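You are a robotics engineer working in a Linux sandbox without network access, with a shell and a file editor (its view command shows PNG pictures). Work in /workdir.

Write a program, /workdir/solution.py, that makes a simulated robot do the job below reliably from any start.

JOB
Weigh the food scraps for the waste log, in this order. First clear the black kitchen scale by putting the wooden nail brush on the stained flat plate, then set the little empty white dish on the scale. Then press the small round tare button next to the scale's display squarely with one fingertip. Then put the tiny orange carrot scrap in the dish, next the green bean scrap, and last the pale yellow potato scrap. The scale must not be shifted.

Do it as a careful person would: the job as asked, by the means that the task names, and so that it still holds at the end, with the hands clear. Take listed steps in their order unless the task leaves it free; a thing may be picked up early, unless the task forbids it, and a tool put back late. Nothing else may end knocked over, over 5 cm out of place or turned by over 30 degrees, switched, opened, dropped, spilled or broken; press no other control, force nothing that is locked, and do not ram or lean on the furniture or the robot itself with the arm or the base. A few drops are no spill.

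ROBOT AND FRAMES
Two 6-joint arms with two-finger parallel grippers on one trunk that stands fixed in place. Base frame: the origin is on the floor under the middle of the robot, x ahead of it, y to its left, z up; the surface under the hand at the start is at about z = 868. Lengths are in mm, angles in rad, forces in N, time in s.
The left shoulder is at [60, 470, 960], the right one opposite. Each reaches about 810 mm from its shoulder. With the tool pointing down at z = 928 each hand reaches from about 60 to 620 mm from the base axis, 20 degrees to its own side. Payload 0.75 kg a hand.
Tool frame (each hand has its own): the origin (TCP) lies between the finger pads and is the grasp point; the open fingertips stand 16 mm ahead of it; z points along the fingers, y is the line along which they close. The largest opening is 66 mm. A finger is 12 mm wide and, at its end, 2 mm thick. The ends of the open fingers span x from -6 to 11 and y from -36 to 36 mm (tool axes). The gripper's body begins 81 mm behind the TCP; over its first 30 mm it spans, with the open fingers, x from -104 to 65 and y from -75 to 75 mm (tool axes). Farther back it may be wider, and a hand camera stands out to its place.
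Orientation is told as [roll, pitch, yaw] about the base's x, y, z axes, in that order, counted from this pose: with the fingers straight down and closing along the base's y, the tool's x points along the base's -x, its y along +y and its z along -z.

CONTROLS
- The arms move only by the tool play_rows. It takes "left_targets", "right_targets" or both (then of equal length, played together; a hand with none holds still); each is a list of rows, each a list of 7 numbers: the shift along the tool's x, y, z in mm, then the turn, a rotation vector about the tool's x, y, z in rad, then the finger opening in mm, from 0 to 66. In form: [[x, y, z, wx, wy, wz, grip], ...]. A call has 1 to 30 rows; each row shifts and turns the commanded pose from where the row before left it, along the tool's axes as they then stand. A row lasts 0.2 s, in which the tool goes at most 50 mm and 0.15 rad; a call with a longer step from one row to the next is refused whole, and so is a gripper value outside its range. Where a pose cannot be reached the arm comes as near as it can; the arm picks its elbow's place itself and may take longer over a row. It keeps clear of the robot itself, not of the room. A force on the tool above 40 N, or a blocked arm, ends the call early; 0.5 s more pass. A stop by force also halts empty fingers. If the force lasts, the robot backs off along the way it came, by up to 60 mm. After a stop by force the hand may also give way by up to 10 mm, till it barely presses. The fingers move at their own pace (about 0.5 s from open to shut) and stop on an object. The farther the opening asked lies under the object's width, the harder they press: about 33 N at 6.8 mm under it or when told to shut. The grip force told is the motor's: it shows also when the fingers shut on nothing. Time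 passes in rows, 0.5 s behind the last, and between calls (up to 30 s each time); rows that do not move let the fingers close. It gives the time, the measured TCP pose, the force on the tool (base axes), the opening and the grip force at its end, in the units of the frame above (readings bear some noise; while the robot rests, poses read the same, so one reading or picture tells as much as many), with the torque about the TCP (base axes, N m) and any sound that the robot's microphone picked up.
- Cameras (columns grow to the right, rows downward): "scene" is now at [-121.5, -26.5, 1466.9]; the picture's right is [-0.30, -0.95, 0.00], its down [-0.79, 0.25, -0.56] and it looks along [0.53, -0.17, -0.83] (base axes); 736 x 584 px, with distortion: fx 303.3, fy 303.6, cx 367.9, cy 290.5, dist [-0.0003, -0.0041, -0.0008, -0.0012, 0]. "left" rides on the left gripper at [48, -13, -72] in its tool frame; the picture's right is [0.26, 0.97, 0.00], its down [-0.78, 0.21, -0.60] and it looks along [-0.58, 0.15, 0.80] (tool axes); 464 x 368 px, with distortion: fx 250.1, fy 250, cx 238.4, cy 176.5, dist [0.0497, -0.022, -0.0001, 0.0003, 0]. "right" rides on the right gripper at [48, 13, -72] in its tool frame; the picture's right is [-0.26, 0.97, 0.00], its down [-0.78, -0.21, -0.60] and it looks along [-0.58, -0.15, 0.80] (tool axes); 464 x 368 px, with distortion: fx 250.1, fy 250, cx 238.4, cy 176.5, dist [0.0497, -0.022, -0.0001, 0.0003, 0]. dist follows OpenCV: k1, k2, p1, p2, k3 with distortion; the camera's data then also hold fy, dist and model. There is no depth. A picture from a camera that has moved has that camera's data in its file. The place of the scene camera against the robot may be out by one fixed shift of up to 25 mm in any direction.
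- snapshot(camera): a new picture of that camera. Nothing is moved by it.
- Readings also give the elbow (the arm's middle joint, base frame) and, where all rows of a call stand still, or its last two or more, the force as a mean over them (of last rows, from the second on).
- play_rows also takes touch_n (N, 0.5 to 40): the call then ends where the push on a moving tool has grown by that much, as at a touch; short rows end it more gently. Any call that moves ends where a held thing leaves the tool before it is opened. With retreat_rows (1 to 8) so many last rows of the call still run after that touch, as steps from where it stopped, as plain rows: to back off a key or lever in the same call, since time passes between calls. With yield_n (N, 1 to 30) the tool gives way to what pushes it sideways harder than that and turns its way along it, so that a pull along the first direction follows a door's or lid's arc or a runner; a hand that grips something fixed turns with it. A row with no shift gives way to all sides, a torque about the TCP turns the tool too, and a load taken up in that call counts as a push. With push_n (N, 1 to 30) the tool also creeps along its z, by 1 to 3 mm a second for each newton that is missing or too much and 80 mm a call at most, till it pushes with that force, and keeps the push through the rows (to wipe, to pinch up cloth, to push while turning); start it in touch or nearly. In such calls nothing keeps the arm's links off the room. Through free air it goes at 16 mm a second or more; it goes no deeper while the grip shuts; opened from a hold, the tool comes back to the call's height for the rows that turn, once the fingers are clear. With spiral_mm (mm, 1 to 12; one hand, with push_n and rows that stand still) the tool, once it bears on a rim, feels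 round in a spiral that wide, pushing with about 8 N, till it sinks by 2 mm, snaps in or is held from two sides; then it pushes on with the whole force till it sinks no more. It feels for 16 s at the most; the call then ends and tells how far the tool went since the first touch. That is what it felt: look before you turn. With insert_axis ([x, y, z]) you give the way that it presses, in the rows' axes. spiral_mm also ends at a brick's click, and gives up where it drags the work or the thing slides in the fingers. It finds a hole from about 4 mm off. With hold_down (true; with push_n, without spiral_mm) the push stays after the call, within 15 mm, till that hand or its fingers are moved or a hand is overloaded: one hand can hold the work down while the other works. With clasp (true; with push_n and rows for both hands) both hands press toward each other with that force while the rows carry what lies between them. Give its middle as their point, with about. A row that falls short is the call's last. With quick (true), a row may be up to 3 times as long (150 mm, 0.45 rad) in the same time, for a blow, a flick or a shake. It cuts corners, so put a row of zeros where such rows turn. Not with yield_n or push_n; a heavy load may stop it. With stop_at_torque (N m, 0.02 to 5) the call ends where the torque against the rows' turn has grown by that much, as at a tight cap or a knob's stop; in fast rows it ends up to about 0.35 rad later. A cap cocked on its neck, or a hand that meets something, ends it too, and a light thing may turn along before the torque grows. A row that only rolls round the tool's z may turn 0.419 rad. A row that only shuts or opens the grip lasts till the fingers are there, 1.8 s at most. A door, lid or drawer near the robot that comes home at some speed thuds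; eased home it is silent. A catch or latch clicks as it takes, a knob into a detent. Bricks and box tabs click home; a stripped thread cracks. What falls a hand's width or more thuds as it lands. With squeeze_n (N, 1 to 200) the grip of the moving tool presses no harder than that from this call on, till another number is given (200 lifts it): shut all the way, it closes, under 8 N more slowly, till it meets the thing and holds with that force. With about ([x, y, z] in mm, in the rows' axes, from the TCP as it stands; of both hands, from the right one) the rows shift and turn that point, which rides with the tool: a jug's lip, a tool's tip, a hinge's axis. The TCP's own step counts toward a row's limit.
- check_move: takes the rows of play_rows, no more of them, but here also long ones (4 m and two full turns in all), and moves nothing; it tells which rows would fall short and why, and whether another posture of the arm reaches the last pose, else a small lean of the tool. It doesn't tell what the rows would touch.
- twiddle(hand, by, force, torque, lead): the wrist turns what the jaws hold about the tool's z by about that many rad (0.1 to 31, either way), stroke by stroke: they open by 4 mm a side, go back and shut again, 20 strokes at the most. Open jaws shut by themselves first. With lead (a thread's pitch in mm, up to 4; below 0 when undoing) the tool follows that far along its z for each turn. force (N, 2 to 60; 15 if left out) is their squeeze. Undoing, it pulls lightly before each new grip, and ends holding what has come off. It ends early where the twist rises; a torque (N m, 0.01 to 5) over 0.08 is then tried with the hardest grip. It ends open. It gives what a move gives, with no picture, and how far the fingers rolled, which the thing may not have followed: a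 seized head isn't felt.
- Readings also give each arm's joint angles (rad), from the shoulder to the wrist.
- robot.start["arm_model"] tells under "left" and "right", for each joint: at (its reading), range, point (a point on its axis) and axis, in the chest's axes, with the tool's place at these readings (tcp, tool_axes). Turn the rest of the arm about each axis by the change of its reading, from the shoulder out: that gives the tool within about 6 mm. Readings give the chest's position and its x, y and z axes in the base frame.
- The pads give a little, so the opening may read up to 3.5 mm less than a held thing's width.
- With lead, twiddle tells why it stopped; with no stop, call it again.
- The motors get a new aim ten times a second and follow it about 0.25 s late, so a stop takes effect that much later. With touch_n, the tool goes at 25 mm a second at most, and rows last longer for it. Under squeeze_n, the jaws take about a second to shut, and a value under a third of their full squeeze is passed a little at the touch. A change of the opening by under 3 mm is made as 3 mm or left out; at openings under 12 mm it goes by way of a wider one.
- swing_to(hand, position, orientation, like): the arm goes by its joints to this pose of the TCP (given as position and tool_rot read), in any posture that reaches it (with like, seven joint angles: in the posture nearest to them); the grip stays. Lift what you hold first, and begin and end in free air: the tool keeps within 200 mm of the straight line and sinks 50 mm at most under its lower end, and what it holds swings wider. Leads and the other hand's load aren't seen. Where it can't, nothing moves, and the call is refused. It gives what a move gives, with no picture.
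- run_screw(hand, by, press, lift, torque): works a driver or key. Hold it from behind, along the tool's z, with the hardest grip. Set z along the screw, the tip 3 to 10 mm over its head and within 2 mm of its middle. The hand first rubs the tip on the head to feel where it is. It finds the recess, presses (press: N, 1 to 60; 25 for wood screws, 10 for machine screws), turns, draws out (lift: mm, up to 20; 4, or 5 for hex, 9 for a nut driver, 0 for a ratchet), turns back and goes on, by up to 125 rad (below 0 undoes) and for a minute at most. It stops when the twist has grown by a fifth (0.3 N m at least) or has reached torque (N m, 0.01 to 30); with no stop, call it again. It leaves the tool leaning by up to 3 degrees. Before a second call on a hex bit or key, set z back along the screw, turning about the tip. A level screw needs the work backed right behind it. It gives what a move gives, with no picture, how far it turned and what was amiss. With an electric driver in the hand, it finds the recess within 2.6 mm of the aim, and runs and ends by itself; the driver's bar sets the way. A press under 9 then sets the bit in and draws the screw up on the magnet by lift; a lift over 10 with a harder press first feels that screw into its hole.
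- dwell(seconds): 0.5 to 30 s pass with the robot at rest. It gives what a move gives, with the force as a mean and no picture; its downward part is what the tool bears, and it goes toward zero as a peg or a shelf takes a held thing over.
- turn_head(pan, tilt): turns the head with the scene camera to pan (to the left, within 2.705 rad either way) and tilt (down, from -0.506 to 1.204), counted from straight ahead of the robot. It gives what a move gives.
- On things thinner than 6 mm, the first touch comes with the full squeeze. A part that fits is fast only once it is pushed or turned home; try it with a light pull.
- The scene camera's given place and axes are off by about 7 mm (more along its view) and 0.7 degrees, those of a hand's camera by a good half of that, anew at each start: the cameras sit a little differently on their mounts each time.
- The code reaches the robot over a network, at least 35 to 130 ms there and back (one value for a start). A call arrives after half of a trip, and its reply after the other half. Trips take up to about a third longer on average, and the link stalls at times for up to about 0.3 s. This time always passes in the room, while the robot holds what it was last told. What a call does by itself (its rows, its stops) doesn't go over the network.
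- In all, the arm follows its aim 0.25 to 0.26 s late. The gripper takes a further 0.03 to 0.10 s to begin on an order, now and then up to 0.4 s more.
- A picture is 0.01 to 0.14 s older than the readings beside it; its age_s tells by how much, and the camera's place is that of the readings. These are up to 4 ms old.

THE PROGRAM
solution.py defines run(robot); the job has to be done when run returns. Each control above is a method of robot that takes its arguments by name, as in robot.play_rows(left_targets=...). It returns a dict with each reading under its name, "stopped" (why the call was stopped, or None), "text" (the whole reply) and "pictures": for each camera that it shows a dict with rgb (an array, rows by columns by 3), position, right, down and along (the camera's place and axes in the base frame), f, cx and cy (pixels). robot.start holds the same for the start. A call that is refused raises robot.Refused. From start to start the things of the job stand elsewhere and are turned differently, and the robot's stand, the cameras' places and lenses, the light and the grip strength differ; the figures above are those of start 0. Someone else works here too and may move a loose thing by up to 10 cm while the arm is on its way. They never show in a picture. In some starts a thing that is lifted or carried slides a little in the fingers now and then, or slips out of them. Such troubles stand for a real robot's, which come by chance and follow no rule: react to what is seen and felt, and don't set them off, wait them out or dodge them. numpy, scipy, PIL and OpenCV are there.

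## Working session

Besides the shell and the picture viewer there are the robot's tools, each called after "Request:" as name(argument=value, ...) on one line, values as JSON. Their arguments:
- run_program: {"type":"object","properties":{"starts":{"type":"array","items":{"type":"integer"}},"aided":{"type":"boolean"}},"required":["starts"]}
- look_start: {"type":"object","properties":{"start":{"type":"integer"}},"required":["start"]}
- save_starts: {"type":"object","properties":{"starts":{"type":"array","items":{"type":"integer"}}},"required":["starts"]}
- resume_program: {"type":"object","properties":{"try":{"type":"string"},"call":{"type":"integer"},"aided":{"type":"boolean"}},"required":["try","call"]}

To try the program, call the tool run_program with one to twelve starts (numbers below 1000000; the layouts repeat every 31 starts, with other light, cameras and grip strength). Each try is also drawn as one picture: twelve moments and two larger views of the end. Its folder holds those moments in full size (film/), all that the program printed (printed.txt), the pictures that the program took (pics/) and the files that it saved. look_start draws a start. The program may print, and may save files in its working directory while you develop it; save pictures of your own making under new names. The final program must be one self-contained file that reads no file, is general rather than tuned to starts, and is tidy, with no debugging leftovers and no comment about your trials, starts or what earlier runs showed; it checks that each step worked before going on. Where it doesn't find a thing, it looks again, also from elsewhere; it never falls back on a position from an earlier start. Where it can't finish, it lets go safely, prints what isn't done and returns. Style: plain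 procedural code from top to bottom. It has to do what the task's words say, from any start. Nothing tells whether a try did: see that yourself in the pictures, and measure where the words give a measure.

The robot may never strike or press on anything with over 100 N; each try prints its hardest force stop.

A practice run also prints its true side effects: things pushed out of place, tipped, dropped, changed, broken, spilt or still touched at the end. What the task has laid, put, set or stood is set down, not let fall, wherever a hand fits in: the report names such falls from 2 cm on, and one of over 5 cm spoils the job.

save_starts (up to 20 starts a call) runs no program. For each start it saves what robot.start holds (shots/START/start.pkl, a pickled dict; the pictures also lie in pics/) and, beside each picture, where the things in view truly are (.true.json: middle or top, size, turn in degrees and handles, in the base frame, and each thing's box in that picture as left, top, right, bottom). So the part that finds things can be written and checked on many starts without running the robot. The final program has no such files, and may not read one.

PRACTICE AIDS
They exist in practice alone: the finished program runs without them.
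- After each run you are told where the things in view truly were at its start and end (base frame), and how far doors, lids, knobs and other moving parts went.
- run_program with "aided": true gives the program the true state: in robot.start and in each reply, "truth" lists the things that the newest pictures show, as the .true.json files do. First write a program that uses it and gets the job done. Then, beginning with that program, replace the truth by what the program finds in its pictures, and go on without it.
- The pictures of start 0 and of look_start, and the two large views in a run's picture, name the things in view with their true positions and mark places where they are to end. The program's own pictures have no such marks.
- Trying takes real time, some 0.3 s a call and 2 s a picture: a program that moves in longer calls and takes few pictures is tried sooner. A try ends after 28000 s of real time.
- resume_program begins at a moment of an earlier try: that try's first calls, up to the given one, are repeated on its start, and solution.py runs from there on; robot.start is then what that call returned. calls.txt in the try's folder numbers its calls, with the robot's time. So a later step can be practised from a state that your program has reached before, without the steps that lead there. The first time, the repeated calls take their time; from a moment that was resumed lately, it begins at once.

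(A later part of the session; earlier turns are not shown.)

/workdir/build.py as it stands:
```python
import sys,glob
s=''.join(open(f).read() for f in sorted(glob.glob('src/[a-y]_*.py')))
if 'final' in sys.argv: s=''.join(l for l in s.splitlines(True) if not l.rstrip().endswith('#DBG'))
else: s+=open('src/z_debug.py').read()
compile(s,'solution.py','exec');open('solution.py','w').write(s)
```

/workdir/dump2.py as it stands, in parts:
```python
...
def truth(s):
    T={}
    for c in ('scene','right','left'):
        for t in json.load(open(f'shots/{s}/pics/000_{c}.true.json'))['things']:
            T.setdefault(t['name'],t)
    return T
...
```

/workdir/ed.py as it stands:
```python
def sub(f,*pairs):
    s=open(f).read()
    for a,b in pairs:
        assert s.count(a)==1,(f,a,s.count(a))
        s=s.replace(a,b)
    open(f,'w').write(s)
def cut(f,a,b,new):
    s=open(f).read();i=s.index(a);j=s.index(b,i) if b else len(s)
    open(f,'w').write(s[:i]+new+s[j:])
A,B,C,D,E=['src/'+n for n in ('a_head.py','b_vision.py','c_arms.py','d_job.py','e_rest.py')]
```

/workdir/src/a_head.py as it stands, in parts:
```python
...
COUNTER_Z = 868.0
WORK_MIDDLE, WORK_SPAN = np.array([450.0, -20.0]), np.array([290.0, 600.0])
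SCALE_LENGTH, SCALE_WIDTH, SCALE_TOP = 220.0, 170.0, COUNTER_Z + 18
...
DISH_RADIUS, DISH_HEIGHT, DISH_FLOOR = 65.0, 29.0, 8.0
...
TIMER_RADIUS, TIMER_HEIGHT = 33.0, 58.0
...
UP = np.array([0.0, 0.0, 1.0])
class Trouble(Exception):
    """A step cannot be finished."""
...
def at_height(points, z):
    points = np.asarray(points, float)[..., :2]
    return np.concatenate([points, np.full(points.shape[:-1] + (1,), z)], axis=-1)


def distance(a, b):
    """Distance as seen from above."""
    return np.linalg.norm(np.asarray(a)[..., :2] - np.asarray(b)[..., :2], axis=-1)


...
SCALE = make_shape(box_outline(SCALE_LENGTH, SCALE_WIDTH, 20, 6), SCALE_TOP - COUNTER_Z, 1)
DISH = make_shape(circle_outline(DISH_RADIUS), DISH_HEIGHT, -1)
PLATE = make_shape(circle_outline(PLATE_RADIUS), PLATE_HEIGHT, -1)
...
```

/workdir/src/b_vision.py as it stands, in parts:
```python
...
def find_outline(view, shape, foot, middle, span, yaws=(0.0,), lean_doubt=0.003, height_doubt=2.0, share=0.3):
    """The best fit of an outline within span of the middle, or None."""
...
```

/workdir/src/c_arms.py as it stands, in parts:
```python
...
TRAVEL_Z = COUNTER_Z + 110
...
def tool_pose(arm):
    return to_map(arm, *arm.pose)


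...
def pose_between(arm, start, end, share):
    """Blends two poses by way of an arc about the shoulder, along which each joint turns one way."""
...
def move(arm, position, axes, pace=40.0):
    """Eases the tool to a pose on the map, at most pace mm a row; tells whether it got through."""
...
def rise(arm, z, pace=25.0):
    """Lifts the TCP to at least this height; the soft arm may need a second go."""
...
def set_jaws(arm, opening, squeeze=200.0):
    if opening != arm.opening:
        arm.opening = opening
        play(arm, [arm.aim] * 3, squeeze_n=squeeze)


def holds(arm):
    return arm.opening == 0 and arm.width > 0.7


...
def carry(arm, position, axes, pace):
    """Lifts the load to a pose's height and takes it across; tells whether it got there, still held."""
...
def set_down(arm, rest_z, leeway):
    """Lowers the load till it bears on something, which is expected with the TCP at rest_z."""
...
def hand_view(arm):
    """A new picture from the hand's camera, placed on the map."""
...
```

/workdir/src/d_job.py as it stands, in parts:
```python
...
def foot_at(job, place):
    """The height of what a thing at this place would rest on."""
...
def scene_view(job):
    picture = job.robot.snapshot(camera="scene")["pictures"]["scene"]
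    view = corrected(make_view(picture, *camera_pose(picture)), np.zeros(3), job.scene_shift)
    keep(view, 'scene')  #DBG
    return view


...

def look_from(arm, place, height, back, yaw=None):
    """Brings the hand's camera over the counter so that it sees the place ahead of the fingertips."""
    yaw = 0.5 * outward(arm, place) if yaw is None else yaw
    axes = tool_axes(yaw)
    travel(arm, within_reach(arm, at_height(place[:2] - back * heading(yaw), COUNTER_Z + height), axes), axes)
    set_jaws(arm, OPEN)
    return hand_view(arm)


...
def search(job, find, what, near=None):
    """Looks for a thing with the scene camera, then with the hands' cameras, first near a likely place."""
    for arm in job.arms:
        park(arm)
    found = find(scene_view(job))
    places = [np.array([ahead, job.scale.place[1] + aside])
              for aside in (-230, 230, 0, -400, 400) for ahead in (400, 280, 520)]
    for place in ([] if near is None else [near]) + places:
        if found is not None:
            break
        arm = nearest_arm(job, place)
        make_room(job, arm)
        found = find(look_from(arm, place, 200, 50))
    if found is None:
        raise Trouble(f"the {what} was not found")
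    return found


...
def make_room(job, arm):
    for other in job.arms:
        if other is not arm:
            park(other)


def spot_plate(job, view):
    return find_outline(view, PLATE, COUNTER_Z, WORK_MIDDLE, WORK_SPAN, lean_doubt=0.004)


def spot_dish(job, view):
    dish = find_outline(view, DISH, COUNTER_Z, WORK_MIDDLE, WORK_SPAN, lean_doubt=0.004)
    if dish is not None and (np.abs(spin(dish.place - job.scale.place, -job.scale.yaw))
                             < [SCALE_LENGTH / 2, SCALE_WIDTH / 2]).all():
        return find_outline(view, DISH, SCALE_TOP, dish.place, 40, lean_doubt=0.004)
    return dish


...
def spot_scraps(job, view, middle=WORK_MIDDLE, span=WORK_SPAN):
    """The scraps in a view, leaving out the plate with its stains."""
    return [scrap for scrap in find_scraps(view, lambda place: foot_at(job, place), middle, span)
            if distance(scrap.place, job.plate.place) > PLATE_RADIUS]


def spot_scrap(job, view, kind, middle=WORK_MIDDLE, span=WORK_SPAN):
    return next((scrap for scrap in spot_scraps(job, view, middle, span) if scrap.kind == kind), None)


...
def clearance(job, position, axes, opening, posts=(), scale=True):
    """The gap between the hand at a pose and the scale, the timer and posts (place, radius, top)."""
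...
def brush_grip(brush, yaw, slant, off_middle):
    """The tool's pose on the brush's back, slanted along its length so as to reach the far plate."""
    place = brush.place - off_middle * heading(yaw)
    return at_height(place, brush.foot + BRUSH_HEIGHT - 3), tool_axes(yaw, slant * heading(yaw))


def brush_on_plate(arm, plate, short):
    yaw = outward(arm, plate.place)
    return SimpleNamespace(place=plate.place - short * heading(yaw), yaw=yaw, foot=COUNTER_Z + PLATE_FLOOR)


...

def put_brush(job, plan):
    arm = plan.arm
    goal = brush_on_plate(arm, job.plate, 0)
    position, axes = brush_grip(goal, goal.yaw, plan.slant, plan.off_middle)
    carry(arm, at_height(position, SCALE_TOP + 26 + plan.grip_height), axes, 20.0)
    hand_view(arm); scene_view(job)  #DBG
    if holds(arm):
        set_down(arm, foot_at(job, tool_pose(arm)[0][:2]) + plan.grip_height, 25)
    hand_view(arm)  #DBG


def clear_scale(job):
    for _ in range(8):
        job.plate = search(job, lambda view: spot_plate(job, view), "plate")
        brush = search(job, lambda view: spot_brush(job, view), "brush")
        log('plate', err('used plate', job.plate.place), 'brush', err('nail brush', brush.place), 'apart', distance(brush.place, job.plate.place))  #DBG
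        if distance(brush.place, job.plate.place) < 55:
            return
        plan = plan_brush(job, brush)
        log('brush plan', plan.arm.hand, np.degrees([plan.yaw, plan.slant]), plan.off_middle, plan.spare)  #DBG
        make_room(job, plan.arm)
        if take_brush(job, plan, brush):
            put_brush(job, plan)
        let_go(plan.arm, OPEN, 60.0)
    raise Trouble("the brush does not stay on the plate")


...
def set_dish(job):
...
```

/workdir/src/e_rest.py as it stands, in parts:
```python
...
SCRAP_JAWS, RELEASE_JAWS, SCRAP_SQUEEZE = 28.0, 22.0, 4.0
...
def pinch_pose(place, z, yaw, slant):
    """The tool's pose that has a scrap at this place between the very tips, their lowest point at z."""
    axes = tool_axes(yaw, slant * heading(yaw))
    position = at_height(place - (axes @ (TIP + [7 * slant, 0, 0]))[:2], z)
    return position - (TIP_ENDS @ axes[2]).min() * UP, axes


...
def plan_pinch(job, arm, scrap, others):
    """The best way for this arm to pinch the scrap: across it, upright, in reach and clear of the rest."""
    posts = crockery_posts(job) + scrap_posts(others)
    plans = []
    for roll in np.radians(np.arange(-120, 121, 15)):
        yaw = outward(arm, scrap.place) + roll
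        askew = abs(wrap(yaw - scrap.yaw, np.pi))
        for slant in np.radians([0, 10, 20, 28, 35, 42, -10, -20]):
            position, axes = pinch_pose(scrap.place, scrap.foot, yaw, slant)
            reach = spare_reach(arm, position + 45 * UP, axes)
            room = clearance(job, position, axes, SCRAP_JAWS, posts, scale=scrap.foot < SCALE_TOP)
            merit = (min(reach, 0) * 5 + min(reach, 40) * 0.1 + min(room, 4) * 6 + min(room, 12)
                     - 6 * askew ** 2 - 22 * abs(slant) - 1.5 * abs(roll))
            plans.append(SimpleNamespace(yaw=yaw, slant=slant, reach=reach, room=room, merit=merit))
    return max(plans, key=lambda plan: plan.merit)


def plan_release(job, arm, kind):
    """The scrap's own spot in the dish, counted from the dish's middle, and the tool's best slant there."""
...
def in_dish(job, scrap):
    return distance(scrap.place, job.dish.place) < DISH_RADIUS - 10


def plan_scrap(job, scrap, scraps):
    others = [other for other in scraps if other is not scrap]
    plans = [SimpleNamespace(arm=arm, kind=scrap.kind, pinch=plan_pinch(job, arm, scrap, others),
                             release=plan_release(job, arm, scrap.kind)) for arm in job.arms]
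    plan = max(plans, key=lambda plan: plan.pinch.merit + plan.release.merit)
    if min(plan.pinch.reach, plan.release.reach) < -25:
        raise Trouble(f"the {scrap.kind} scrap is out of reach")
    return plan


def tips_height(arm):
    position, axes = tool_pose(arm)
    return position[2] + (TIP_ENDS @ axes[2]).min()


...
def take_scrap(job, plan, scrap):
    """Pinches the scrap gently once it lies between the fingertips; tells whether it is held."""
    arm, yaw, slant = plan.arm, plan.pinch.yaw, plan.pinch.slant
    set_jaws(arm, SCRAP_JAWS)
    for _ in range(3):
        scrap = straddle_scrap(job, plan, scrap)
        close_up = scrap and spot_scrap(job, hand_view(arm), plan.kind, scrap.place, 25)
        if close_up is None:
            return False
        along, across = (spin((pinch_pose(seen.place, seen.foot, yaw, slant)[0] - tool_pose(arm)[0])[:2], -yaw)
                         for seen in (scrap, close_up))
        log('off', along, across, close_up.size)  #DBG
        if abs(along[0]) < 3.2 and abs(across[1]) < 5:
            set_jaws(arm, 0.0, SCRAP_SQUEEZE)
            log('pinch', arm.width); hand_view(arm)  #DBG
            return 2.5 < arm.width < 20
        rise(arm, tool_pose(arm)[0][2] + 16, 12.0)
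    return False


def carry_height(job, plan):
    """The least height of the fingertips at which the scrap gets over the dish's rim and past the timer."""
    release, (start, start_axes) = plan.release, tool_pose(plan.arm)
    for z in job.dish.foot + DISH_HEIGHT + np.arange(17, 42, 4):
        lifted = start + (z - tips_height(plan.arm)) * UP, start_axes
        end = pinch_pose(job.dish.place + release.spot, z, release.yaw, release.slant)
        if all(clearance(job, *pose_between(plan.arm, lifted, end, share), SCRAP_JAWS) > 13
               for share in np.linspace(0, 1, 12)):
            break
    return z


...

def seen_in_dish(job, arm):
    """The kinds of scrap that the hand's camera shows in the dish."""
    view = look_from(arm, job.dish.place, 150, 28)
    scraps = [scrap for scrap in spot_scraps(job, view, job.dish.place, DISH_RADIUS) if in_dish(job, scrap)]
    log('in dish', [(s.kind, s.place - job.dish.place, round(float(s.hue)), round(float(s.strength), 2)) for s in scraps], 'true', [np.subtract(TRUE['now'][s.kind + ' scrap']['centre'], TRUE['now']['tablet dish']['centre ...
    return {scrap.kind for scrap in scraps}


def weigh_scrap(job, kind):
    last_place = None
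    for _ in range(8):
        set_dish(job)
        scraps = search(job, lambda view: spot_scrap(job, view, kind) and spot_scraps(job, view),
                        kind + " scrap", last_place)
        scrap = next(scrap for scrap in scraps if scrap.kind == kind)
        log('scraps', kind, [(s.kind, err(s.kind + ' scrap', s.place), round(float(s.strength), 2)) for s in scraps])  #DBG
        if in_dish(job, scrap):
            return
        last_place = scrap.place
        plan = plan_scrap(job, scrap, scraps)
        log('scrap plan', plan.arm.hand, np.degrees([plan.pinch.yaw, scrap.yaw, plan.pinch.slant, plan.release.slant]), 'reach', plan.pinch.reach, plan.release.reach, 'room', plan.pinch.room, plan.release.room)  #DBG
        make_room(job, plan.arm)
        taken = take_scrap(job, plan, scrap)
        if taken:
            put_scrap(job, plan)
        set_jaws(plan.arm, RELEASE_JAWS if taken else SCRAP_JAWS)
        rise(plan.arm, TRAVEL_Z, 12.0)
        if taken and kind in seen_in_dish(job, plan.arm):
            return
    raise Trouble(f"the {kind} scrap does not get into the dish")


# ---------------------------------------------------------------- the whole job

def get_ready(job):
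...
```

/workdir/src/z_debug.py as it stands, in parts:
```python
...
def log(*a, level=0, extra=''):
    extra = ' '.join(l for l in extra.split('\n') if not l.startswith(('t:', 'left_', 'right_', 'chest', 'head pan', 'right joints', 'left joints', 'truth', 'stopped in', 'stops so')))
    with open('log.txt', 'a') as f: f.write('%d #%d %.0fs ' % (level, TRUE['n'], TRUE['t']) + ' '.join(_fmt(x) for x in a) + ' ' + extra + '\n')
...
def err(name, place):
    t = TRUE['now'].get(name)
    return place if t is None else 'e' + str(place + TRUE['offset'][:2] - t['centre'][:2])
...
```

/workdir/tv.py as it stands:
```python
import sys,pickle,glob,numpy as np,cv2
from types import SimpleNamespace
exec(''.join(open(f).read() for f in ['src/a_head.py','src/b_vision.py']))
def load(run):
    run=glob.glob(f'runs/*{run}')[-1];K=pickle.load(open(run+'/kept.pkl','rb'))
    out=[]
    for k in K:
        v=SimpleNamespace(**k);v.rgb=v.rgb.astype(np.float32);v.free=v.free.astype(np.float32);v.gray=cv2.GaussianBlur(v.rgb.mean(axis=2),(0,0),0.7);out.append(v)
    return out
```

View /workdir/v/a.png

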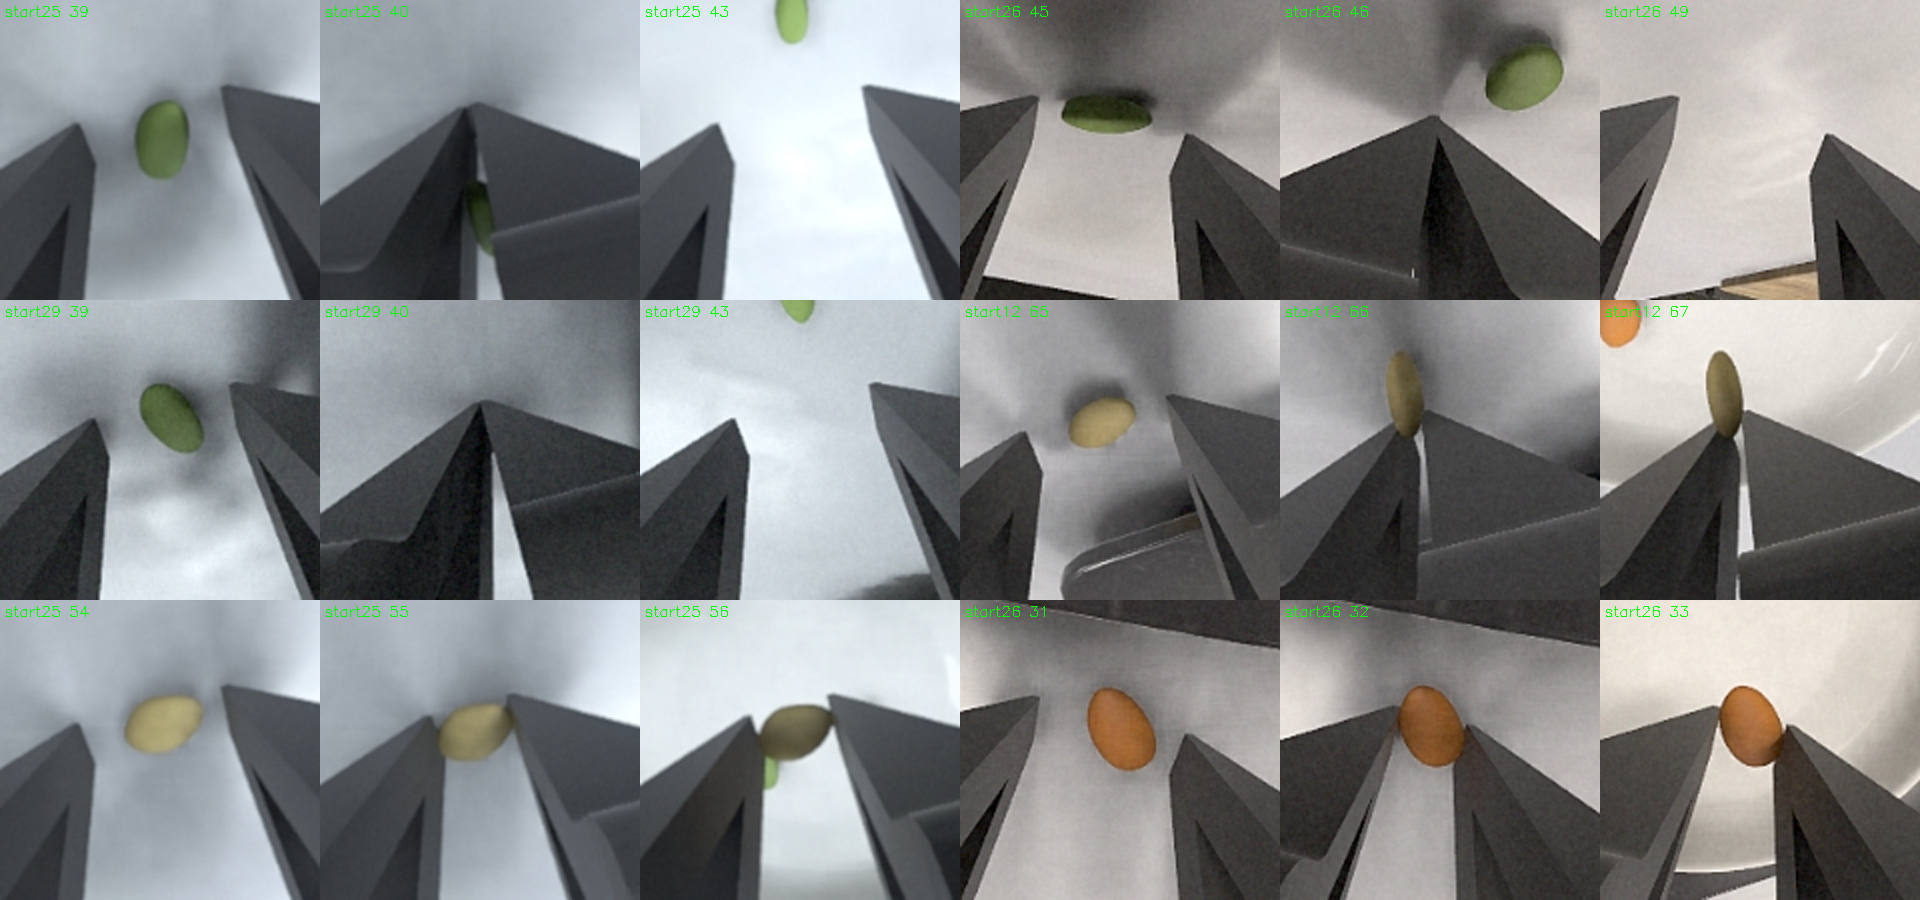

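```bash
cd /workdir && cp -r src src_old2 && cat > /tmp/e1.py <<'EOF'
from ed import *
sub(E,("[0, 10, 20, 28, 35, 42, -10, -20]","[0, 10, 20, 28, 35, 42, -10, -20, -28, -35]"),
("- 6 * askew ** 2 - 22 * abs(slant)","- 14 * min(askew, 0.8) - 22 * abs(slant)"),
("return 2.5 < arm.width < 20","return 4 < arm.width < 20"))
cut(E,"def plan_scrap(","def tips_height",'''def plan_scrap(job, scrap, arms, others=()):
    plans = [SimpleNamespace(arm=arm, kind=scrap.kind, pinch=plan_pinch(job, arm, scrap, others),
                             release=plan_release(job, arm, scrap.kind)) for arm in arms]
    plan = max(plans, key=lambda plan: plan.pinch.merit + plan.release.merit)
    if min(plan.pinch.reach, plan.release.reach) < -25:
        raise Trouble(f"the {scrap.kind} scrap is out of reach")
    return plan


''')
cut(E,"def carry_height(","def seen_in_dish",'''def way_to_dish(job, plan):
    """Poses that take the scrap low over the dish's rim, after a higher stretch if the timer is in the way."""
    arm, release = plan.arm, plan.release
    z = job.dish.foot + DISH_HEIGHT + 15
    position, axes = tool_pose(arm)
    start = position + (z - tips_height(arm)) * UP, axes
    end = pinch_pose(job.dish.place + release.spot, z, release.yaw, release.slant)
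    path = [pose_between(arm, start, end, share) for share in np.linspace(0, 1, 21)]
    tight = [k for k, pose in enumerate(path[:-1]) if clearance(job, *pose, SCRAP_JAWS) < 15]
    if not tight:
        return [end]
    position, axes = path[tight[-1] + 1]
    return [(position + 14 * UP, axes), (position, axes), end]


def dish_below(job, arm):
    """The dish as seen from close over it, where a small error in height changes its size a lot."""
    view = hand_view(arm)
    fits = [find_outline(view, DISH, job.dish.foot + higher, job.dish.place, 30, lean_doubt=0.012,
                         height_doubt=6.0, share=0.15) for higher in (-10, -5, 0, 5)]
    return max(filter(None, fits), key=lambda fit: fit.share * fit.quality, default=None)


def put_scrap(job, plan):
    """Carries the scrap over the dish, checks by sight where the dish is, and sets the scrap down in it."""
    arm, release = plan.arm, plan.release
    taken_at, taken_axes = tool_pose(arm)
    log('way', [p[0] for p in way_to_dish(job, plan)])  #DBG
    if all(carry(arm, *pose, 25.0) for pose in way_to_dish(job, plan)):
        dish = dish_below(job, arm) or spot_dish(job, scene_view(job))
        log('dish under', dish and (dish.place - job.dish.place, dish.share, dish.foot - dish.rise))  #DBG
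        if dish is not None and distance(dish.place, job.dish.place) < 25:
            position, axes = pinch_pose(dish.place + release.spot, job.dish.foot + DISH_FLOOR,
                                        release.yaw, release.slant)
            if move(arm, position + 12 * UP, axes, 8.0):
                set_down(arm, position[2], 10)
                log('release at', tool_pose(arm)[0] - position, arm.width, 'spot', release.spot); hand_view(arm)  #DBG
                return
    if holds(arm) and carry(arm, taken_at + (TIMER_HEIGHT + 14) * UP, taken_axes, 25.0):
        set_down(arm, taken_at[2], 10)


''')
cut(E,"def weigh_scrap(","# ---------------------------------------------------------------- the whole job",'''def weigh_scrap(job, kind):
    scrap = None
    for _ in range(10):
        set_dish(job)
        scrap = search(job, lambda view: spot_scrap(job, view, kind), kind + " scrap", scrap and scrap.place)
        log('scraps', kind, err(kind + ' scrap', scrap.place), scrap.strength, np.degrees(scrap.yaw))  #DBG
        if in_dish(job, scrap):
            return
        arm = plan_scrap(job, scrap, job.arms).arm
        make_room(job, arm)
        nearby = spot_scraps(job, look_from(arm, scrap.place, 125, 0), scrap.place, 120)
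        log('nearby', [(s.kind, err(s.kind + ' scrap', s.place), round(float(np.degrees(s.yaw)))) for s in nearby])  #DBG
        scrap = next((seen for seen in nearby if seen.kind == kind), scrap)
        plan = plan_scrap(job, scrap, [arm], [seen for seen in nearby if seen is not scrap])
        log('scrap plan', plan.arm.hand, np.degrees([plan.pinch.yaw, scrap.yaw, plan.pinch.slant, plan.release.slant]), 'reach', plan.pinch.reach, plan.release.reach, 'room', plan.pinch.room, plan.release.room)  #DBG
        taken = take_scrap(job, plan, scrap)
        if taken:
            put_scrap(job, plan)
        set_jaws(arm, RELEASE_JAWS if taken else SCRAP_JAWS)
        rise(arm, TRAVEL_Z, 12.0)
        if taken and kind in seen_in_dish(job, arm):
            return
    raise Trouble(f"the {kind} scrap does not get into the dish")


''')
cut(D,"def put_brush(","def clear_scale",'''def put_brush(job, plan):
    """Carries the brush over the plate, following the plate if it has been moved, and sets it down."""
    arm = plan.arm
    for _ in range(3):
        goal = brush_on_plate(arm, job.plate, 0)
        position, axes = brush_grip(goal, goal.yaw, plan.slant, plan.off_middle)
        if not carry(arm, at_height(position, SCALE_TOP + 26 + plan.grip_height), axes, 20.0):
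            break
        plate = spot_plate(job, scene_view(job))
        log('plate again', plate and (plate.place - job.plate.place, plate.share, plate.quality))  #DBG
        if plate is None or distance(plate.place, job.plate.place) < 15:
            break
        job.plate = plate
    hand_view(arm)  #DBG
    if holds(arm):
        set_down(arm, foot_at(job, tool_pose(arm)[0][:2]) + plan.grip_height, 25)
    hand_view(arm)  #DBG


''')
EOF
PYTHONPATH=. python3 /tmp/e1.py && python3 build.py && cat > t_sc.py <<'EOF'
from tv import *
np.set_printoptions(precision=1,suppress=True)
for run in sorted(glob.glob('runs/01[3-9]*')):
    K=load(run[5:]);o=[];ref=None
    for i,v in enumerate(K):
        if v.cam!='scene' or v.fn not in('search','put_brush'): continue
        if v.fn=='put_brush':
            f=find_outline(v,PLATE,COUNTER_Z,WORK_MIDDLE,WORK_SPAN,lean_doubt=0.004)
            t=np.array(v.truth['used plate']['centre'][:2])-v.offset[:2]
            o.append('PL '+('None' if f is None else '%s %.2f %.2f'%(f.place-t,f.share,f.quality)));continue
        if i%4: continue
        if ref is None: ref=find_outline(v,SCALE,COUNTER_Z,WORK_MIDDLE,WORK_SPAN,np.radians(np.arange(-60,61,3)))
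        f=find_outline(v,SCALE,COUNTER_Z,ref.place,120,ref.yaw+np.radians(np.arange(-30,31,3)))
        o.append('None' if f is None else '%.1f/%.2f'%(distance(f.place,ref.place),f.share))
    print(run[5:],' '.join(o[:14]))
EOF
python3 t_sc.py
```

```text
013_start0 0.0/0.92 PL [ 0.7 -5.8] 0.83 0.83 0.2/0.93 0.3/0.90 0.2/0.91 0.9/0.83 0.7/0.83 0.9/0.83
013_start1 0.1/0.97 0.1/0.97 PL [6.8 2.2] 0.78 0.78 0.2/0.97 0.0/0.93 0.2/0.95 0.3/0.97
013_start26 PL [ 6.8 -0. ] 0.84 0.84 0.0/0.85 0.5/0.86 0.5/0.85 0.6/0.85 0.4/0.85
013_start7 0.0/0.84 0.6/0.83 PL [ 5.7 -3.2] 0.87 0.87 0.1/0.84 0.4/0.79 0.8/0.79
014_start12 0.0/0.83 PL [ 2.7 -0.5] 0.81 0.81 0.1/0.83 0.2/0.77 0.2/0.76 0.5/0.83
014_start14 0.0/0.89 PL [5.  0.6] 0.78 0.78 0.5/0.89 0.2/0.85 0.4/0.84 0.1/0.85 0.4/0.85 0.5/0.85
014_start25 1.1/0.65 PL [ 4.6 -0.7] 0.78 0.78 1.0/0.65 0.6/0.67 1.2/0.65
014_start26 PL [9.7 0.1] 0.84 0.84 0.0/0.93 0.3/0.90 0.3/0.91 0.5/0.90
014_start29 0.1/0.67 PL [-1.1 -0.6] 0.83 0.83 0.4/0.67 0.3/0.64 0.1/0.64
014_start3 0.3/0.89 PL [1.3 3.5] 0.82 0.82 0.3/0.83 1.3/0.79 0.2/0.83
```

```bash
cd /workdir && cat > /tmp/e2.py <<'EOF'
from ed import *
sub(D,('''def look_from(''','''def follow_scale(job, view):
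    """Tells if the scale no longer stands where it did, and keeps the map true."""
    scale = find_outline(view, SCALE, COUNTER_Z, job.scale.place, 120,
                         job.scale.yaw + np.radians(np.arange(-30, 31, 3)), share=0.55)
    if scale is not None and distance(scale.place, job.scale.place) > 6:
        print(f"The scale has shifted by {distance(scale.place, job.scale.place):.0f} mm.")
        job.scale = scale


def look_from('''),
('''    found = find(scene_view(job))
''','''    view = scene_view(job)
    follow_scale(job, view)
    found = find(view)
'''))
EOF
PYTHONPATH=. python3 /tmp/e2.py && python3 build.py
```

```text
(no output)
```

Request:
run_program(starts=[14,6,10,11,13,15,16,17], aided=true)

```text
start 14: the program ran to its end; ended at 432 s after 333 calls; force stops 0; side effects: none; picture: runs/015_start14/film.png
truly, at the start (base frame, mm): nail brush middle [337.0, 56.0, 903.0], turned -86.0 degrees; used plate middle [550.0, 83.0, 878.0], turned -90.0 degrees; tablet dish middle [358.0, 293.0, 883.0], turned 27.0 degrees; kitchen scale pan top [337.0, 56.0, 886.0], turned -86.0 degrees; kitchen scale tare button middle [237.0, -6.0, 887.0], slid to -0.0 (shut 0.0, open 2.0); carrot scrap middle [209.0, -91.0, 871.0], turned 8.0 degrees; bean scrap middle [406.0, -188.0, 871.0], turned 133.0 degrees; potato scrap middle [345.0, -195.0, 871.0], turned 111.0 degrees; kitchen scale middle [319.0, 55.0, 877.0], turned -86.0 degrees; dial middle [290.0, -197.0, 916.0], turned to 0.0 degrees (shut 0.0, open 355.0); kitchen timer middle [290.0, -197.0, 885.0], turned -90.0 degrees; top bench drawer unit drawer middle [468.0, 200.0, 744.0], slid to 0.0 (shut 0.0, open 475.0)
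truly, at the end (base frame, mm): nail brush middle [553.0, 84.0, 891.0], turned -38.0 degrees; used plate middle [550.0, 83.0, 878.0], turned -90.0 degrees; tablet dish middle [335.0, 56.0, 901.0], turned -7.0 degrees; kitchen scale pan top [337.0, 56.0, 886.0], turned -86.0 degrees; kitchen scale tare button middle [237.0, -6.0, 887.0], slid to -0.0 (shut 0.0, open 2.0); carrot scrap middle [356.0, 59.0, 897.0], turned 61.0 degrees; bean scrap middle [330.0, 46.0, 897.0], turned -114.0 degrees; potato scrap middle [329.0, 77.0, 897.0], turned -122.0 degrees; kitchen scale middle [319.0, 55.0, 877.0], turned -86.0 degrees; dial middle [290.0, -197.0, 916.0], turned to 0.0 degrees (shut 0.0, open 355.0); kitchen timer middle [290.0, -197.0, 885.0], turned -90.0 degrees
truly, parts that move: kitchen scale tare button slides from 0 (shut) to 2 (open) mm: -0 at the start, -0 to 2 on the way, -0 at the end; dial turns from 0 (shut) to 355 (open) degrees: 0 at the start, 0 to 0 on the way, 0 at the end; top bench drawer unit drawer slides from 0 (shut) to 475 (open) mm: 0 at the start, 0 to 0 on the way, 0 at the end; second bench drawer unit drawer slides from 0 (shut) to 475 (open) mm: 0 at the start, 0 to 0 on the way, 0 at the end; red stop button slides from 0 (shut) to 4 (open) mm: -0 at the start, -0 to -0 on the way, -0 at the end; green wash button slides from 0 (shut) to 4 (open) mm: -0 at the start, -0 to -0 on the way, -0 at the end; belt switch turns from 0 (shut) to 50 (open) degrees: 0 at the start, 0 to 0 on the way, 0 at the end; left bench cupboard door turns from 0 (shut) to 108 (open) degrees: 0 at the start, 0 to 0 on the way, 0 at the end
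Done: the brush is on the plate, the scale is tared and the three scraps are in the dish.

start 6: the program ran to its end; ended at 404 s after 279 calls; force stops 0; side effects: none; picture: runs/015_start6/film.png
truly, at the start (base frame, mm): nail brush middle [312.0, 66.0, 903.0], turned -103.0 degrees; used plate middle [581.0, 73.0, 878.0], turned 92.0 degrees; tablet dish middle [311.0, 296.0, 883.0], turned -17.0 degrees; kitchen scale pan top [312.0, 66.0, 886.0], turned -103.0 degrees; kitchen scale tare button middle [198.0, 35.0, 887.0], slid to -0.0 (shut 0.0, open 2.0); carrot scrap middle [343.0, -73.0, 871.0], turned -178.0 degrees; bean scrap middle [441.0, -193.0, 871.0], turned 105.0 degrees; potato scrap middle [392.0, -133.0, 871.0], turned -114.0 degrees; kitchen scale middle [294.0, 70.0, 877.0], turned -103.0 degrees; dial middle [290.0, -209.0, 916.0], turned to 0.0 degrees (shut 0.0, open 355.0); kitchen timer middle [290.0, -209.0, 885.0], turned -90.0 degrees; top bench drawer unit drawer middle [468.0, 200.0, 744.0], slid to 0.0 (shut 0.0, open 475.0)
truly, at the end (base frame, mm): nail brush middle [581.0, 90.0, 891.0], turned -35.0 degrees; used plate middle [581.0, 73.0, 878.0], turned 92.0 degrees; tablet dish middle [312.0, 73.0, 901.0], turned -35.0 degrees; kitchen scale pan top [312.0, 66.0, 886.0], turned -103.0 degrees; kitchen scale tare button middle [198.0, 35.0, 887.0], slid to -0.0 (shut 0.0, open 2.0); carrot scrap middle [329.0, 79.0, 897.0], turned -117.0 degrees; bean scrap middle [308.0, 67.0, 897.0], turned 79.0 degrees; potato scrap middle [305.0, 94.0, 897.0], turned -122.0 degrees; kitchen scale middle [294.0, 70.0, 877.0], turned -103.0 degrees; dial middle [290.0, -209.0, 916.0], turned to 0.0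 degrees (shut 0.0, open 355.0); kitchen timer middle [290.0, -209.0, 885.0], turned -90.0 degrees
truly, parts that move: kitchen scale tare button slides from 0 (shut) to 2 (open) mm: -0 at the start, -0 to 2 on the way, -0 at the end; dial turns from 0 (shut) to 355 (open) degrees: 0 at the start, 0 to 0 on the way, 0 at the end; top bench drawer unit drawer slides from 0 (shut) to 475 (open) mm: 0 at the start, 0 to 0 on the way, 0 at the end; second bench drawer unit drawer slides from 0 (shut) to 475 (open) mm: 0 at the start, 0 to 0 on the way, 0 at the end; red stop button slides from 0 (shut) to 4 (open) mm: -0 at the start, -0 to -0 on the way, -0 at the end; green wash button slides from 0 (shut) to 4 (open) mm: -0 at the start, -0 to -0 on the way, -0 at the end; belt switch turns from 0 (shut) to 50 (open) degrees: 0 at the start, 0 to 0 on the way, 0 at the end; left bench cupboard door turns from 0 (shut) to 108 (open) degrees: 0 at the start, 0 to 0 on the way, 0 at the end
Done: the brush is on the plate, the scale is tared and the three scraps are in the dish.

start 10: the program ran to its end; ended at 300 s after 225 calls; force stops 0; side effects: none; picture: runs/015_start10/film.png
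truly, at the start (base frame, mm): nail brush middle [348.0, 22.0, 903.0], turned -90.0 degrees; used plate middle [605.0, 40.0, 878.0], turned 102.0 degrees; tablet dish middle [381.0, 270.0, 883.0], turned 101.0 degrees; kitchen scale pan top [348.0, 22.0, 886.0], turned -90.0 degrees; kitchen scale tare button middle [244.0, -33.0, 887.0], slid to -0.0 (shut 0.0, open 2.0); carrot scrap middle [446.0, -157.0, 871.0], turned -57.0 degrees; bean scrap middle [299.0, -170.0, 871.0], turned 119.0 degrees; kitchen scale middle [330.0, 22.0, 877.0], turned -90.0 degrees; dial middle [290.0, -258.0, 916.0], turned to 0.0 degrees (shut 0.0, open 355.0); kitchen timer middle [290.0, -258.0, 885.0], turned -90.0 degrees; top bench drawer unit drawer middle [468.0, 150.0, 744.0], slid to 0.0 (shut 0.0, open 475.0)
truly, at the end (base frame, mm): nail brush middle [604.0, 38.0, 891.0], turned -40.0 degrees; used plate middle [605.0, 40.0, 878.0], turned 102.0 degrees; tablet dish middle [308.0, 28.0, 901.0], turned 72.0 degrees; kitchen scale pan top [348.0, 22.0, 886.0], turned -90.0 degrees; kitchen scale tare button middle [244.0, -32.0, 887.0], slid to -0.0 (shut 0.0, open 2.0); bean scrap middle [299.0, -170.0, 871.0], turned 119.0 degrees; potato scrap middle [363.0, -288.0, 871.0], turned -104.0 degrees; kitchen scale middle [330.0, 22.0, 877.0], turned -90.0 degrees; dial middle [290.0, -258.0, 916.0], turned to 0.0 degrees (shut 0.0, open 355.0); kitchen timer middle [290.0, -258.0, 885.0], turned -90.0 degrees
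truly, parts that move: kitchen scale tare button slides from 0 (shut) to 2 (open) mm: -0 at the start, -0 to 2.1 on the way, -0 at the end; dial turns from 0 (shut) to 355 (open) degrees: 0 at the start, 0 to 0 on the way, 0 at the end; top bench drawer unit drawer slides from 0 (shut) to 475 (open) mm: 0 at the start, 0 to 0 on the way, 0 at the end; second bench drawer unit drawer slides from 0 (shut) to 475 (open) mm: 0 at the start, 0 to 0 on the way, 0 at the end; green wash button slides from 0 (shut) to 4 (open) mm: -0 at the start, -0 to -0 on the way, -0 at the end; red stop button slides from 0 (shut) to 4 (open) mm: -0 at the start, -0 to -0 on the way, -0 at the end; belt switch turns from 0 (shut) to 50 (open) degrees: 0 at the start, 0 to 0 on the way, 0 at the end; main switch turns from 0 (shut) to 90 (open) degrees: 0 at the start, 0 to 0 on the way, 0 at the end
Stopped: the display does not show zero. Not done: tare, carrot scrap in the dish, bean scrap in the dish, potato scrap in the dish, last check.

start 11: the program ran to its end; ended at 382 s after 281 calls; force stops 0; side effects: none; picture: runs/015_start11/film.png
truly, at the start (base frame, mm): nail brush middle [298.0, 0.0, 903.0], turned -90.0 degrees; used plate middle [582.0, 39.0, 878.0], turned 40.0 degrees; tablet dish middle [320.0, 211.0, 883.0], turned 25.0 degrees; kitchen scale pan top [298.0, 0.0, 886.0], turned -90.0 degrees; kitchen scale tare button middle [194.0, -55.0, 887.0], slid to -0.0 (shut 0.0, open 2.0); carrot scrap middle [306.0, -226.0, 871.0], turned 145.0 degrees; bean scrap middle [272.0, -183.0, 871.0], turned 72.0 degrees; potato scrap middle [460.0, -314.0, 871.0], turned -49.0 degrees; kitchen scale middle [280.0, 0.0, 877.0], turned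 -90.0 degrees; dial middle [240.0, -280.0, 916.0], turned to 0.0 degrees (shut 0.0, open 355.0); kitchen timer middle [240.0, -280.0, 885.0], turned -90.0 degrees; top bench drawer unit drawer middle [468.0, 200.0, 744.0], slid to 0.0 (shut 0.0, open 475.0)
truly, at the end (base frame, mm): nail brush middle [585.0, 48.0, 891.0], turned -38.0 degrees; used plate middle [582.0, 39.0, 878.0], turned 40.0 degrees; tablet dish middle [300.0, 8.0, 901.0], turned 5.0 degrees; kitchen scale pan top [298.0, 0.0, 886.0], turned -90.0 degrees; kitchen scale tare button middle [194.0, -55.0, 887.0], slid to -0.0 (shut 0.0, open 2.0); carrot scrap middle [292.0, 28.0, 897.0], turned 164.0 degrees; bean scrap middle [318.0, 12.0, 897.0], turned 63.0 degrees; potato scrap middle [293.0, -5.0, 897.0], turned 52.0 degrees; kitchen scale middle [280.0, 0.0, 877.0], turned -90.0 degrees; dial middle [240.0, -280.0, 916.0], turned to 0.0 degrees (shut 0.0, open 355.0); kitchen timer middle [240.0, -280.0, 885.0], turned -90.0 degrees
truly, parts that move: kitchen scale tare button slides from 0 (shut) to 2 (open) mm: -0 at the start, -0 to 2 on the way, -0 at the end; dial turns from 0 (shut) to 355 (open) degrees: 0 at the start, 0 to 0 on the way, 0 at the end; top bench drawer unit drawer slides from 0 (shut) to 475 (open) mm: 0 at the start, 0 to 0 on the way, 0 at the end; second bench drawer unit drawer slides from 0 (shut) to 475 (open) mm: 0 at the start, 0 to 0 on the way, 0 at the end; red stop button slides from 0 (shut) to 4 (open) mm: -0 at the start, -0 to -0 on the way, -0 at the end; green wash button slides from 0 (shut) to 4 (open) mm: -0 at the start, -0 to -0 on the way, -0 at the end; belt switch turns from 0 (shut) to 50 (open) degrees: 0 at the start, 0 to 0 on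 the way, 0 at the end; left bench cupboard door turns from 0 (shut) to 108 (open) degrees: 0 at the start, 0 to 0 on the way, 0 at the end
Done: the brush is on the plate, the scale is tared and the three scraps are in the dish.

start 13: the program ran to its end; ended at 425 s after 302 calls; force stops 0; side effects: none; picture: runs/015_start13/film.png
truly, at the start (base frame, mm): nail brush middle [325.0, 40.0, 903.0], turned -75.0 degrees; used plate middle [550.0, 13.0, 878.0], turned -90.0 degrees; tablet dish middle [358.0, 265.0, 883.0], turned -144.0 degrees; kitchen scale pan top [325.0, 40.0, 886.0], turned -75.0 degrees; kitchen scale tare button middle [239.0, -40.0, 887.0], slid to -0.0 (shut 0.0, open 2.0); carrot scrap middle [451.0, -119.0, 871.0], turned -158.0 degrees; bean scrap middle [396.0, -167.0, 871.0], turned -36.0 degrees; potato scrap middle [365.0, -132.0, 871.0], turned -75.0 degrees; kitchen scale middle [308.0, 35.0, 877.0], turned -75.0 degrees; dial middle [290.0, -267.0, 916.0], turned to 0.0 degrees (shut 0.0, open 355.0); kitchen timer middle [290.0, -267.0, 885.0], turned -90.0 degrees; top bench drawer unit drawer middle [468.0, 150.0, 744.0], slid to 0.0 (shut 0.0, open 475.0)
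truly, at the end (base frame, mm): nail brush middle [544.0, 14.0, 891.0], turned -44.0 degrees; used plate middle [550.0, 13.0, 878.0], turned -90.0 degrees; tablet dish middle [309.0, 37.0, 901.0], turned -173.0 degrees; kitchen scale pan top [325.0, 40.0, 886.0], turned -75.0 degrees; kitchen scale tare button middle [239.0, -40.0, 887.0], slid to -0.0 (shut 0.0, open 2.0); carrot scrap middle [328.0, 39.0, 897.0], turned -112.0 degrees; bean scrap middle [305.0, 25.0, 897.0], turned 60.0 degrees; potato scrap middle [299.0, 58.0, 897.0], turned 109.0 degrees; kitchen scale middle [308.0, 35.0, 877.0], turned -75.0 degrees; dial middle [290.0, -267.0, 916.0], turned to 0.0 degrees (shut 0.0, open 355.0); kitchen timer middle [290.0, -267.0, 885.0], turned -90.0 degrees
truly, parts that move: kitchen scale tare button slides from 0 (shut) to 2 (open) mm: -0 at the start, -0 to 2 on the way, -0 at the end; dial turns from 0 (shut) to 355 (open) degrees: 0 at the start, 0 to 0 on the way, 0 at the end; top bench drawer unit drawer slides from 0 (shut) to 475 (open) mm: 0 at the start, 0 to 0 on the way, 0 at the end; second bench drawer unit drawer slides from 0 (shut) to 475 (open) mm: 0 at the start, 0 to 0 on the way, 0 at the end; red stop button slides from 0 (shut) to 4 (open) mm: -0 at the start, -0 to -0 on the way, -0 at the end; green wash button slides from 0 (shut) to 4 (open) mm: -0 at the start, -0 to -0 on the way, -0 at the end; belt switch turns from 0 (shut) to 50 (open) degrees: 0 at the start, 0 to 0 on the way, 0 at the end; left bench cupboard door turns from 0 (shut) to 108 (open) degrees: 0 at the start, 0 to 0 on the way, 0 at the end
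Done: the brush is on the plate, the scale is tared and the three scraps are in the dish.

start 15: the program ran to its end; ended at 27 s after 15 calls; force stops 0; side effects: none; picture: runs/015_start15/film.png
truly, at the start (base frame, mm): nail brush middle [360.0, -45.0, 903.0], turned -105.0 degrees; used plate middle [591.0, -65.0, 878.0], turned 178.0 degrees; tablet dish middle [416.0, 175.0, 883.0], turned 100.0 degrees; kitchen scale pan top [360.0, -45.0, 886.0], turned -105.0 degrees; kitchen scale tare button middle [246.0, -72.0, 887.0], slid to -0.0 (shut 0.0, open 2.0); carrot scrap middle [269.0, -211.0, 871.0], turned -81.0 degrees; bean scrap middle [356.0, -282.0, 871.0], turned -136.0 degrees; potato scrap middle [408.0, -309.0, 871.0], turned 111.0 degrees; kitchen scale middle [343.0, -40.0, 877.0], turned -105.0 degrees; dial middle [290.0, -352.0, 916.0], turned to 0.0 degrees (shut 0.0, open 355.0); kitchen timer middle [290.0, -352.0, 885.0], turned -90.0 degrees; top bench drawer unit drawer middle [468.0, 200.0, 744.0], slid to 0.0 (shut 0.0, open 475.0)
truly, at the end (base frame, mm): nail brush middle [360.0, -45.0, 903.0], turned -105.0 degrees; used plate middle [591.0, -65.0, 878.0], turned 178.0 degrees; tablet dish middle [416.0, 175.0, 883.0], turned 100.0 degrees; kitchen scale pan top [360.0, -45.0, 886.0], turned -105.0 degrees; kitchen scale tare button middle [246.0, -72.0, 887.0], slid to -0.0 (shut 0.0, open 2.0); carrot scrap middle [269.0, -211.0, 871.0], turned -81.0 degrees; bean scrap middle [356.0, -282.0, 871.0], turned -136.0 degrees; potato scrap middle [408.0, -309.0, 871.0], turned 111.0 degrees; kitchen scale middle [343.0, -40.0, 877.0], turned -105.0 degrees; dial middle [290.0, -352.0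, 916.0], turned to 0.0 degrees (shut 0.0, open 355.0); kitchen timer middle [290.0, -352.0, 885.0], turned -90.0 degrees
truly, parts that move: kitchen scale tare button slides from 0 (shut) to 2 (open) mm: -0 at the start, -0 to -0 on the way, -0 at the end; dial turns from 0 (shut) to 355 (open) degrees: 0 at the start, 0 to 0 on the way, 0 at the end; top bench drawer unit drawer slides from 0 (shut) to 475 (open) mm: 0 at the start, 0 to 0 on the way, 0 at the end; second bench drawer unit drawer slides from 0 (shut) to 475 (open) mm: 0 at the start, 0 to 0 on the way, 0 at the end; red stop button slides from 0 (shut) to 4 (open) mm: -0 at the start, -0 to -0 on the way, -0 at the end; green wash button slides from 0 (shut) to 4 (open) mm: -0 at the start, -0 to -0 on the way, -0 at the end; belt switch turns from 0 (shut) to 50 (open) degrees: 0 at the start, 0 to 0 on the way, 0 at the end
Stopped: the left camera does not show its fingers clearly. Not done: brush on the plate, dish on the scale, tare, carrot scrap in the dish, bean scrap in the dish, potato scrap in the dish, last check.

start 16: the program ran to its end; ended at 357 s after 255 calls; force stops 0; side effects: none; picture: runs/015_start16/film.png
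truly, at the start (base frame, mm): nail brush middle [348.0, 31.0, 903.0], turned -90.0 degrees; used plate middle [577.0, 48.0, 878.0], turned -84.0 degrees; tablet dish middle [377.0, 286.0, 883.0], turned 157.0 degrees; kitchen scale pan top [348.0, 31.0, 886.0], turned -90.0 degrees; kitchen scale tare button middle [244.0, -24.0, 887.0], slid to -0.0 (shut 0.0, open 2.0); carrot scrap middle [329.0, -89.0, 871.0], turned -149.0 degrees; bean scrap middle [454.0, -88.0, 871.0], turned -157.0 degrees; potato scrap middle [387.0, -236.0, 871.0], turned -178.0 degrees; kitchen scale middle [330.0, 31.0, 877.0], turned -90.0 degrees; dial middle [290.0, -249.0, 916.0], turned to 0.0 degrees (shut 0.0, open 355.0); kitchen timer middle [290.0, -249.0, 885.0], turned -90.0 degrees; top bench drawer unit drawer middle [468.0, 200.0, 744.0], slid to 0.0 (shut 0.0, open 475.0)
truly, at the end (base frame, mm): nail brush middle [584.0, 56.0, 891.0], turned -39.0 degrees; used plate middle [577.0, 48.0, 878.0], turned -84.0 degrees; tablet dish middle [351.0, 32.0, 901.0], turned 133.0 degrees; kitchen scale pan top [348.0, 31.0, 886.0], turned -90.0 degrees; kitchen scale tare button middle [244.0, -24.0, 887.0], slid to -0.0 (shut 0.0, open 2.0); carrot scrap middle [372.0, 33.0, 897.0], turned -113.0 degrees; bean scrap middle [344.0, 17.0, 897.0], turned -126.0 degrees; potato scrap middle [345.0, 48.0, 897.0], turned -117.0 degrees; kitchen scale middle [330.0, 31.0, 877.0], turned -90.0 degrees; dial middle [290.0, -249.0, 916.0], turned to 0.0 degrees (shut 0.0, open 355.0); kitchen timer middle [290.0, -249.0, 885.0], turned -90.0 degrees
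truly, parts that move: kitchen scale tare button slides from 0 (shut) to 2 (open) mm: -0 at the start, -0 to 2 on the way, -0 at the end; dial turns from 0 (shut) to 355 (open) degrees: 0 at the start, 0 to 0 on the way, 0 at the end; top bench drawer unit drawer slides from 0 (shut) to 475 (open) mm: 0 at the start, 0 to 0 on the way, 0 at the end; second bench drawer unit drawer slides from 0 (shut) to 475 (open) mm: 0 at the start, 0 to 0 on the way, 0 at the end; red stop button slides from 0 (shut) to 4 (open) mm: -0 at the start, -0 to -0 on the way, -0 at the end; green wash button slides from 0 (shut) to 4 (open) mm: -0 at the start, -0 to -0 on the way, -0 at the end; belt switch turns from 0 (shut) to 50 (open) degrees: 0 at the start, 0 to 0 on the way, 0 at the end; left bench cupboard door turns from 0 (shut) to 108 (open) degrees: 0 at the start, 0 to 0 on the way, 0 at the end
Done: the brush is on the plate, the scale is tared and the three scraps are in the dish.

start 17: the program ran to its end; ended at 756 s after 558 calls; force stops 0; side effects: bean scrap was let fall 4 cm into its place; picture: runs/015_start17/film.png
truly, at the start (base frame, mm): nail brush middle [348.0, 53.0, 903.0], turned -90.0 degrees; used plate middle [635.0, 94.0, 878.0], turned -67.0 degrees; tablet dish middle [397.0, 279.0, 883.0], turned 29.0 degrees; kitchen scale pan top [348.0, 53.0, 886.0], turned -90.0 degrees; kitchen scale tare button middle [244.0, -2.0, 887.0], slid to -0.0 (shut 0.0, open 2.0); carrot scrap middle [430.0, -137.0, 871.0], turned -10.0 degrees; bean scrap middle [378.0, -214.0, 871.0], turned 9.0 degrees; potato scrap middle [423.0, -54.0, 871.0], turned -155.0 degrees; kitchen scale middle [330.0, 53.0, 877.0], turned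 -90.0 degrees; dial middle [290.0, -227.0, 916.0], turned to 0.0 degrees (shut 0.0, open 355.0); kitchen timer middle [290.0, -227.0, 885.0], turned -90.0 degrees; top bench drawer unit drawer middle [468.0, 300.0, 744.0], slid to 0.0 (shut 0.0, open 475.0)
truly, at the end (base frame, mm): nail brush middle [639.0, 98.0, 891.0], turned -33.0 degrees; used plate middle [635.0, 94.0, 878.0], turned -67.0 degrees; tablet dish middle [356.0, 66.0, 901.0], turned 73.0 degrees; kitchen scale pan top [348.0, 53.0, 886.0], turned -90.0 degrees; kitchen scale tare button middle [244.0, -2.0, 887.0], slid to -0.0 (shut 0.0, open 2.0); carrot scrap middle [378.0, 36.0, 897.0], turned 117.0 degrees; bean scrap middle [346.0, 2.0, 889.0], turned 33.0 degrees; potato scrap middle [423.0, -54.0, 871.0], turned -155.0 degrees; kitchen scale middle [330.0, 53.0, 877.0], turned -90.0 degrees; dial middle [290.0, -227.0, 916.0], turned to 0.0 degrees (shut 0.0, open 355.0); kitchen timer middle [290.0, -227.0, 885.0], turned -90.0 degrees
truly, parts that move: kitchen scale tare button slides from 0 (shut) to 2 (open) mm: -0 at the start, -0 to 2 on the way, -0 at the end; dial turns from 0 (shut) to 355 (open) degrees: 0 at the start, 0 to 0 on the way, 0 at the end; top bench drawer unit drawer slides from 0 (shut) to 475 (open) mm: 0 at the start, 0 to 0 on the way, 0 at the end; second bench drawer unit drawer slides from 0 (shut) to 475 (open) mm: 0 at the start, 0 to 0 on the way, 0 at the end; red stop button slides from 0 (shut) to 4 (open) mm: -0 at the start, -0 to -0 on the way, -0 at the end; green wash button slides from 0 (shut) to 4 (open) mm: -0 at the start, -0 to -0 on the way, -0 at the end; belt switch turns from 0 (shut) to 50 (open) degrees: 0 at the start, 0 to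 0 on the way, 0 at the end; left bench cupboard door turns from 0 (shut) to 108 (open) degrees: 0 at the start, 0 to 0 on the way, 0 at the end
Stopped: the bean scrap does not get into the dish. Not done: bean scrap in the dish, potato scrap in the dish, last check.
```

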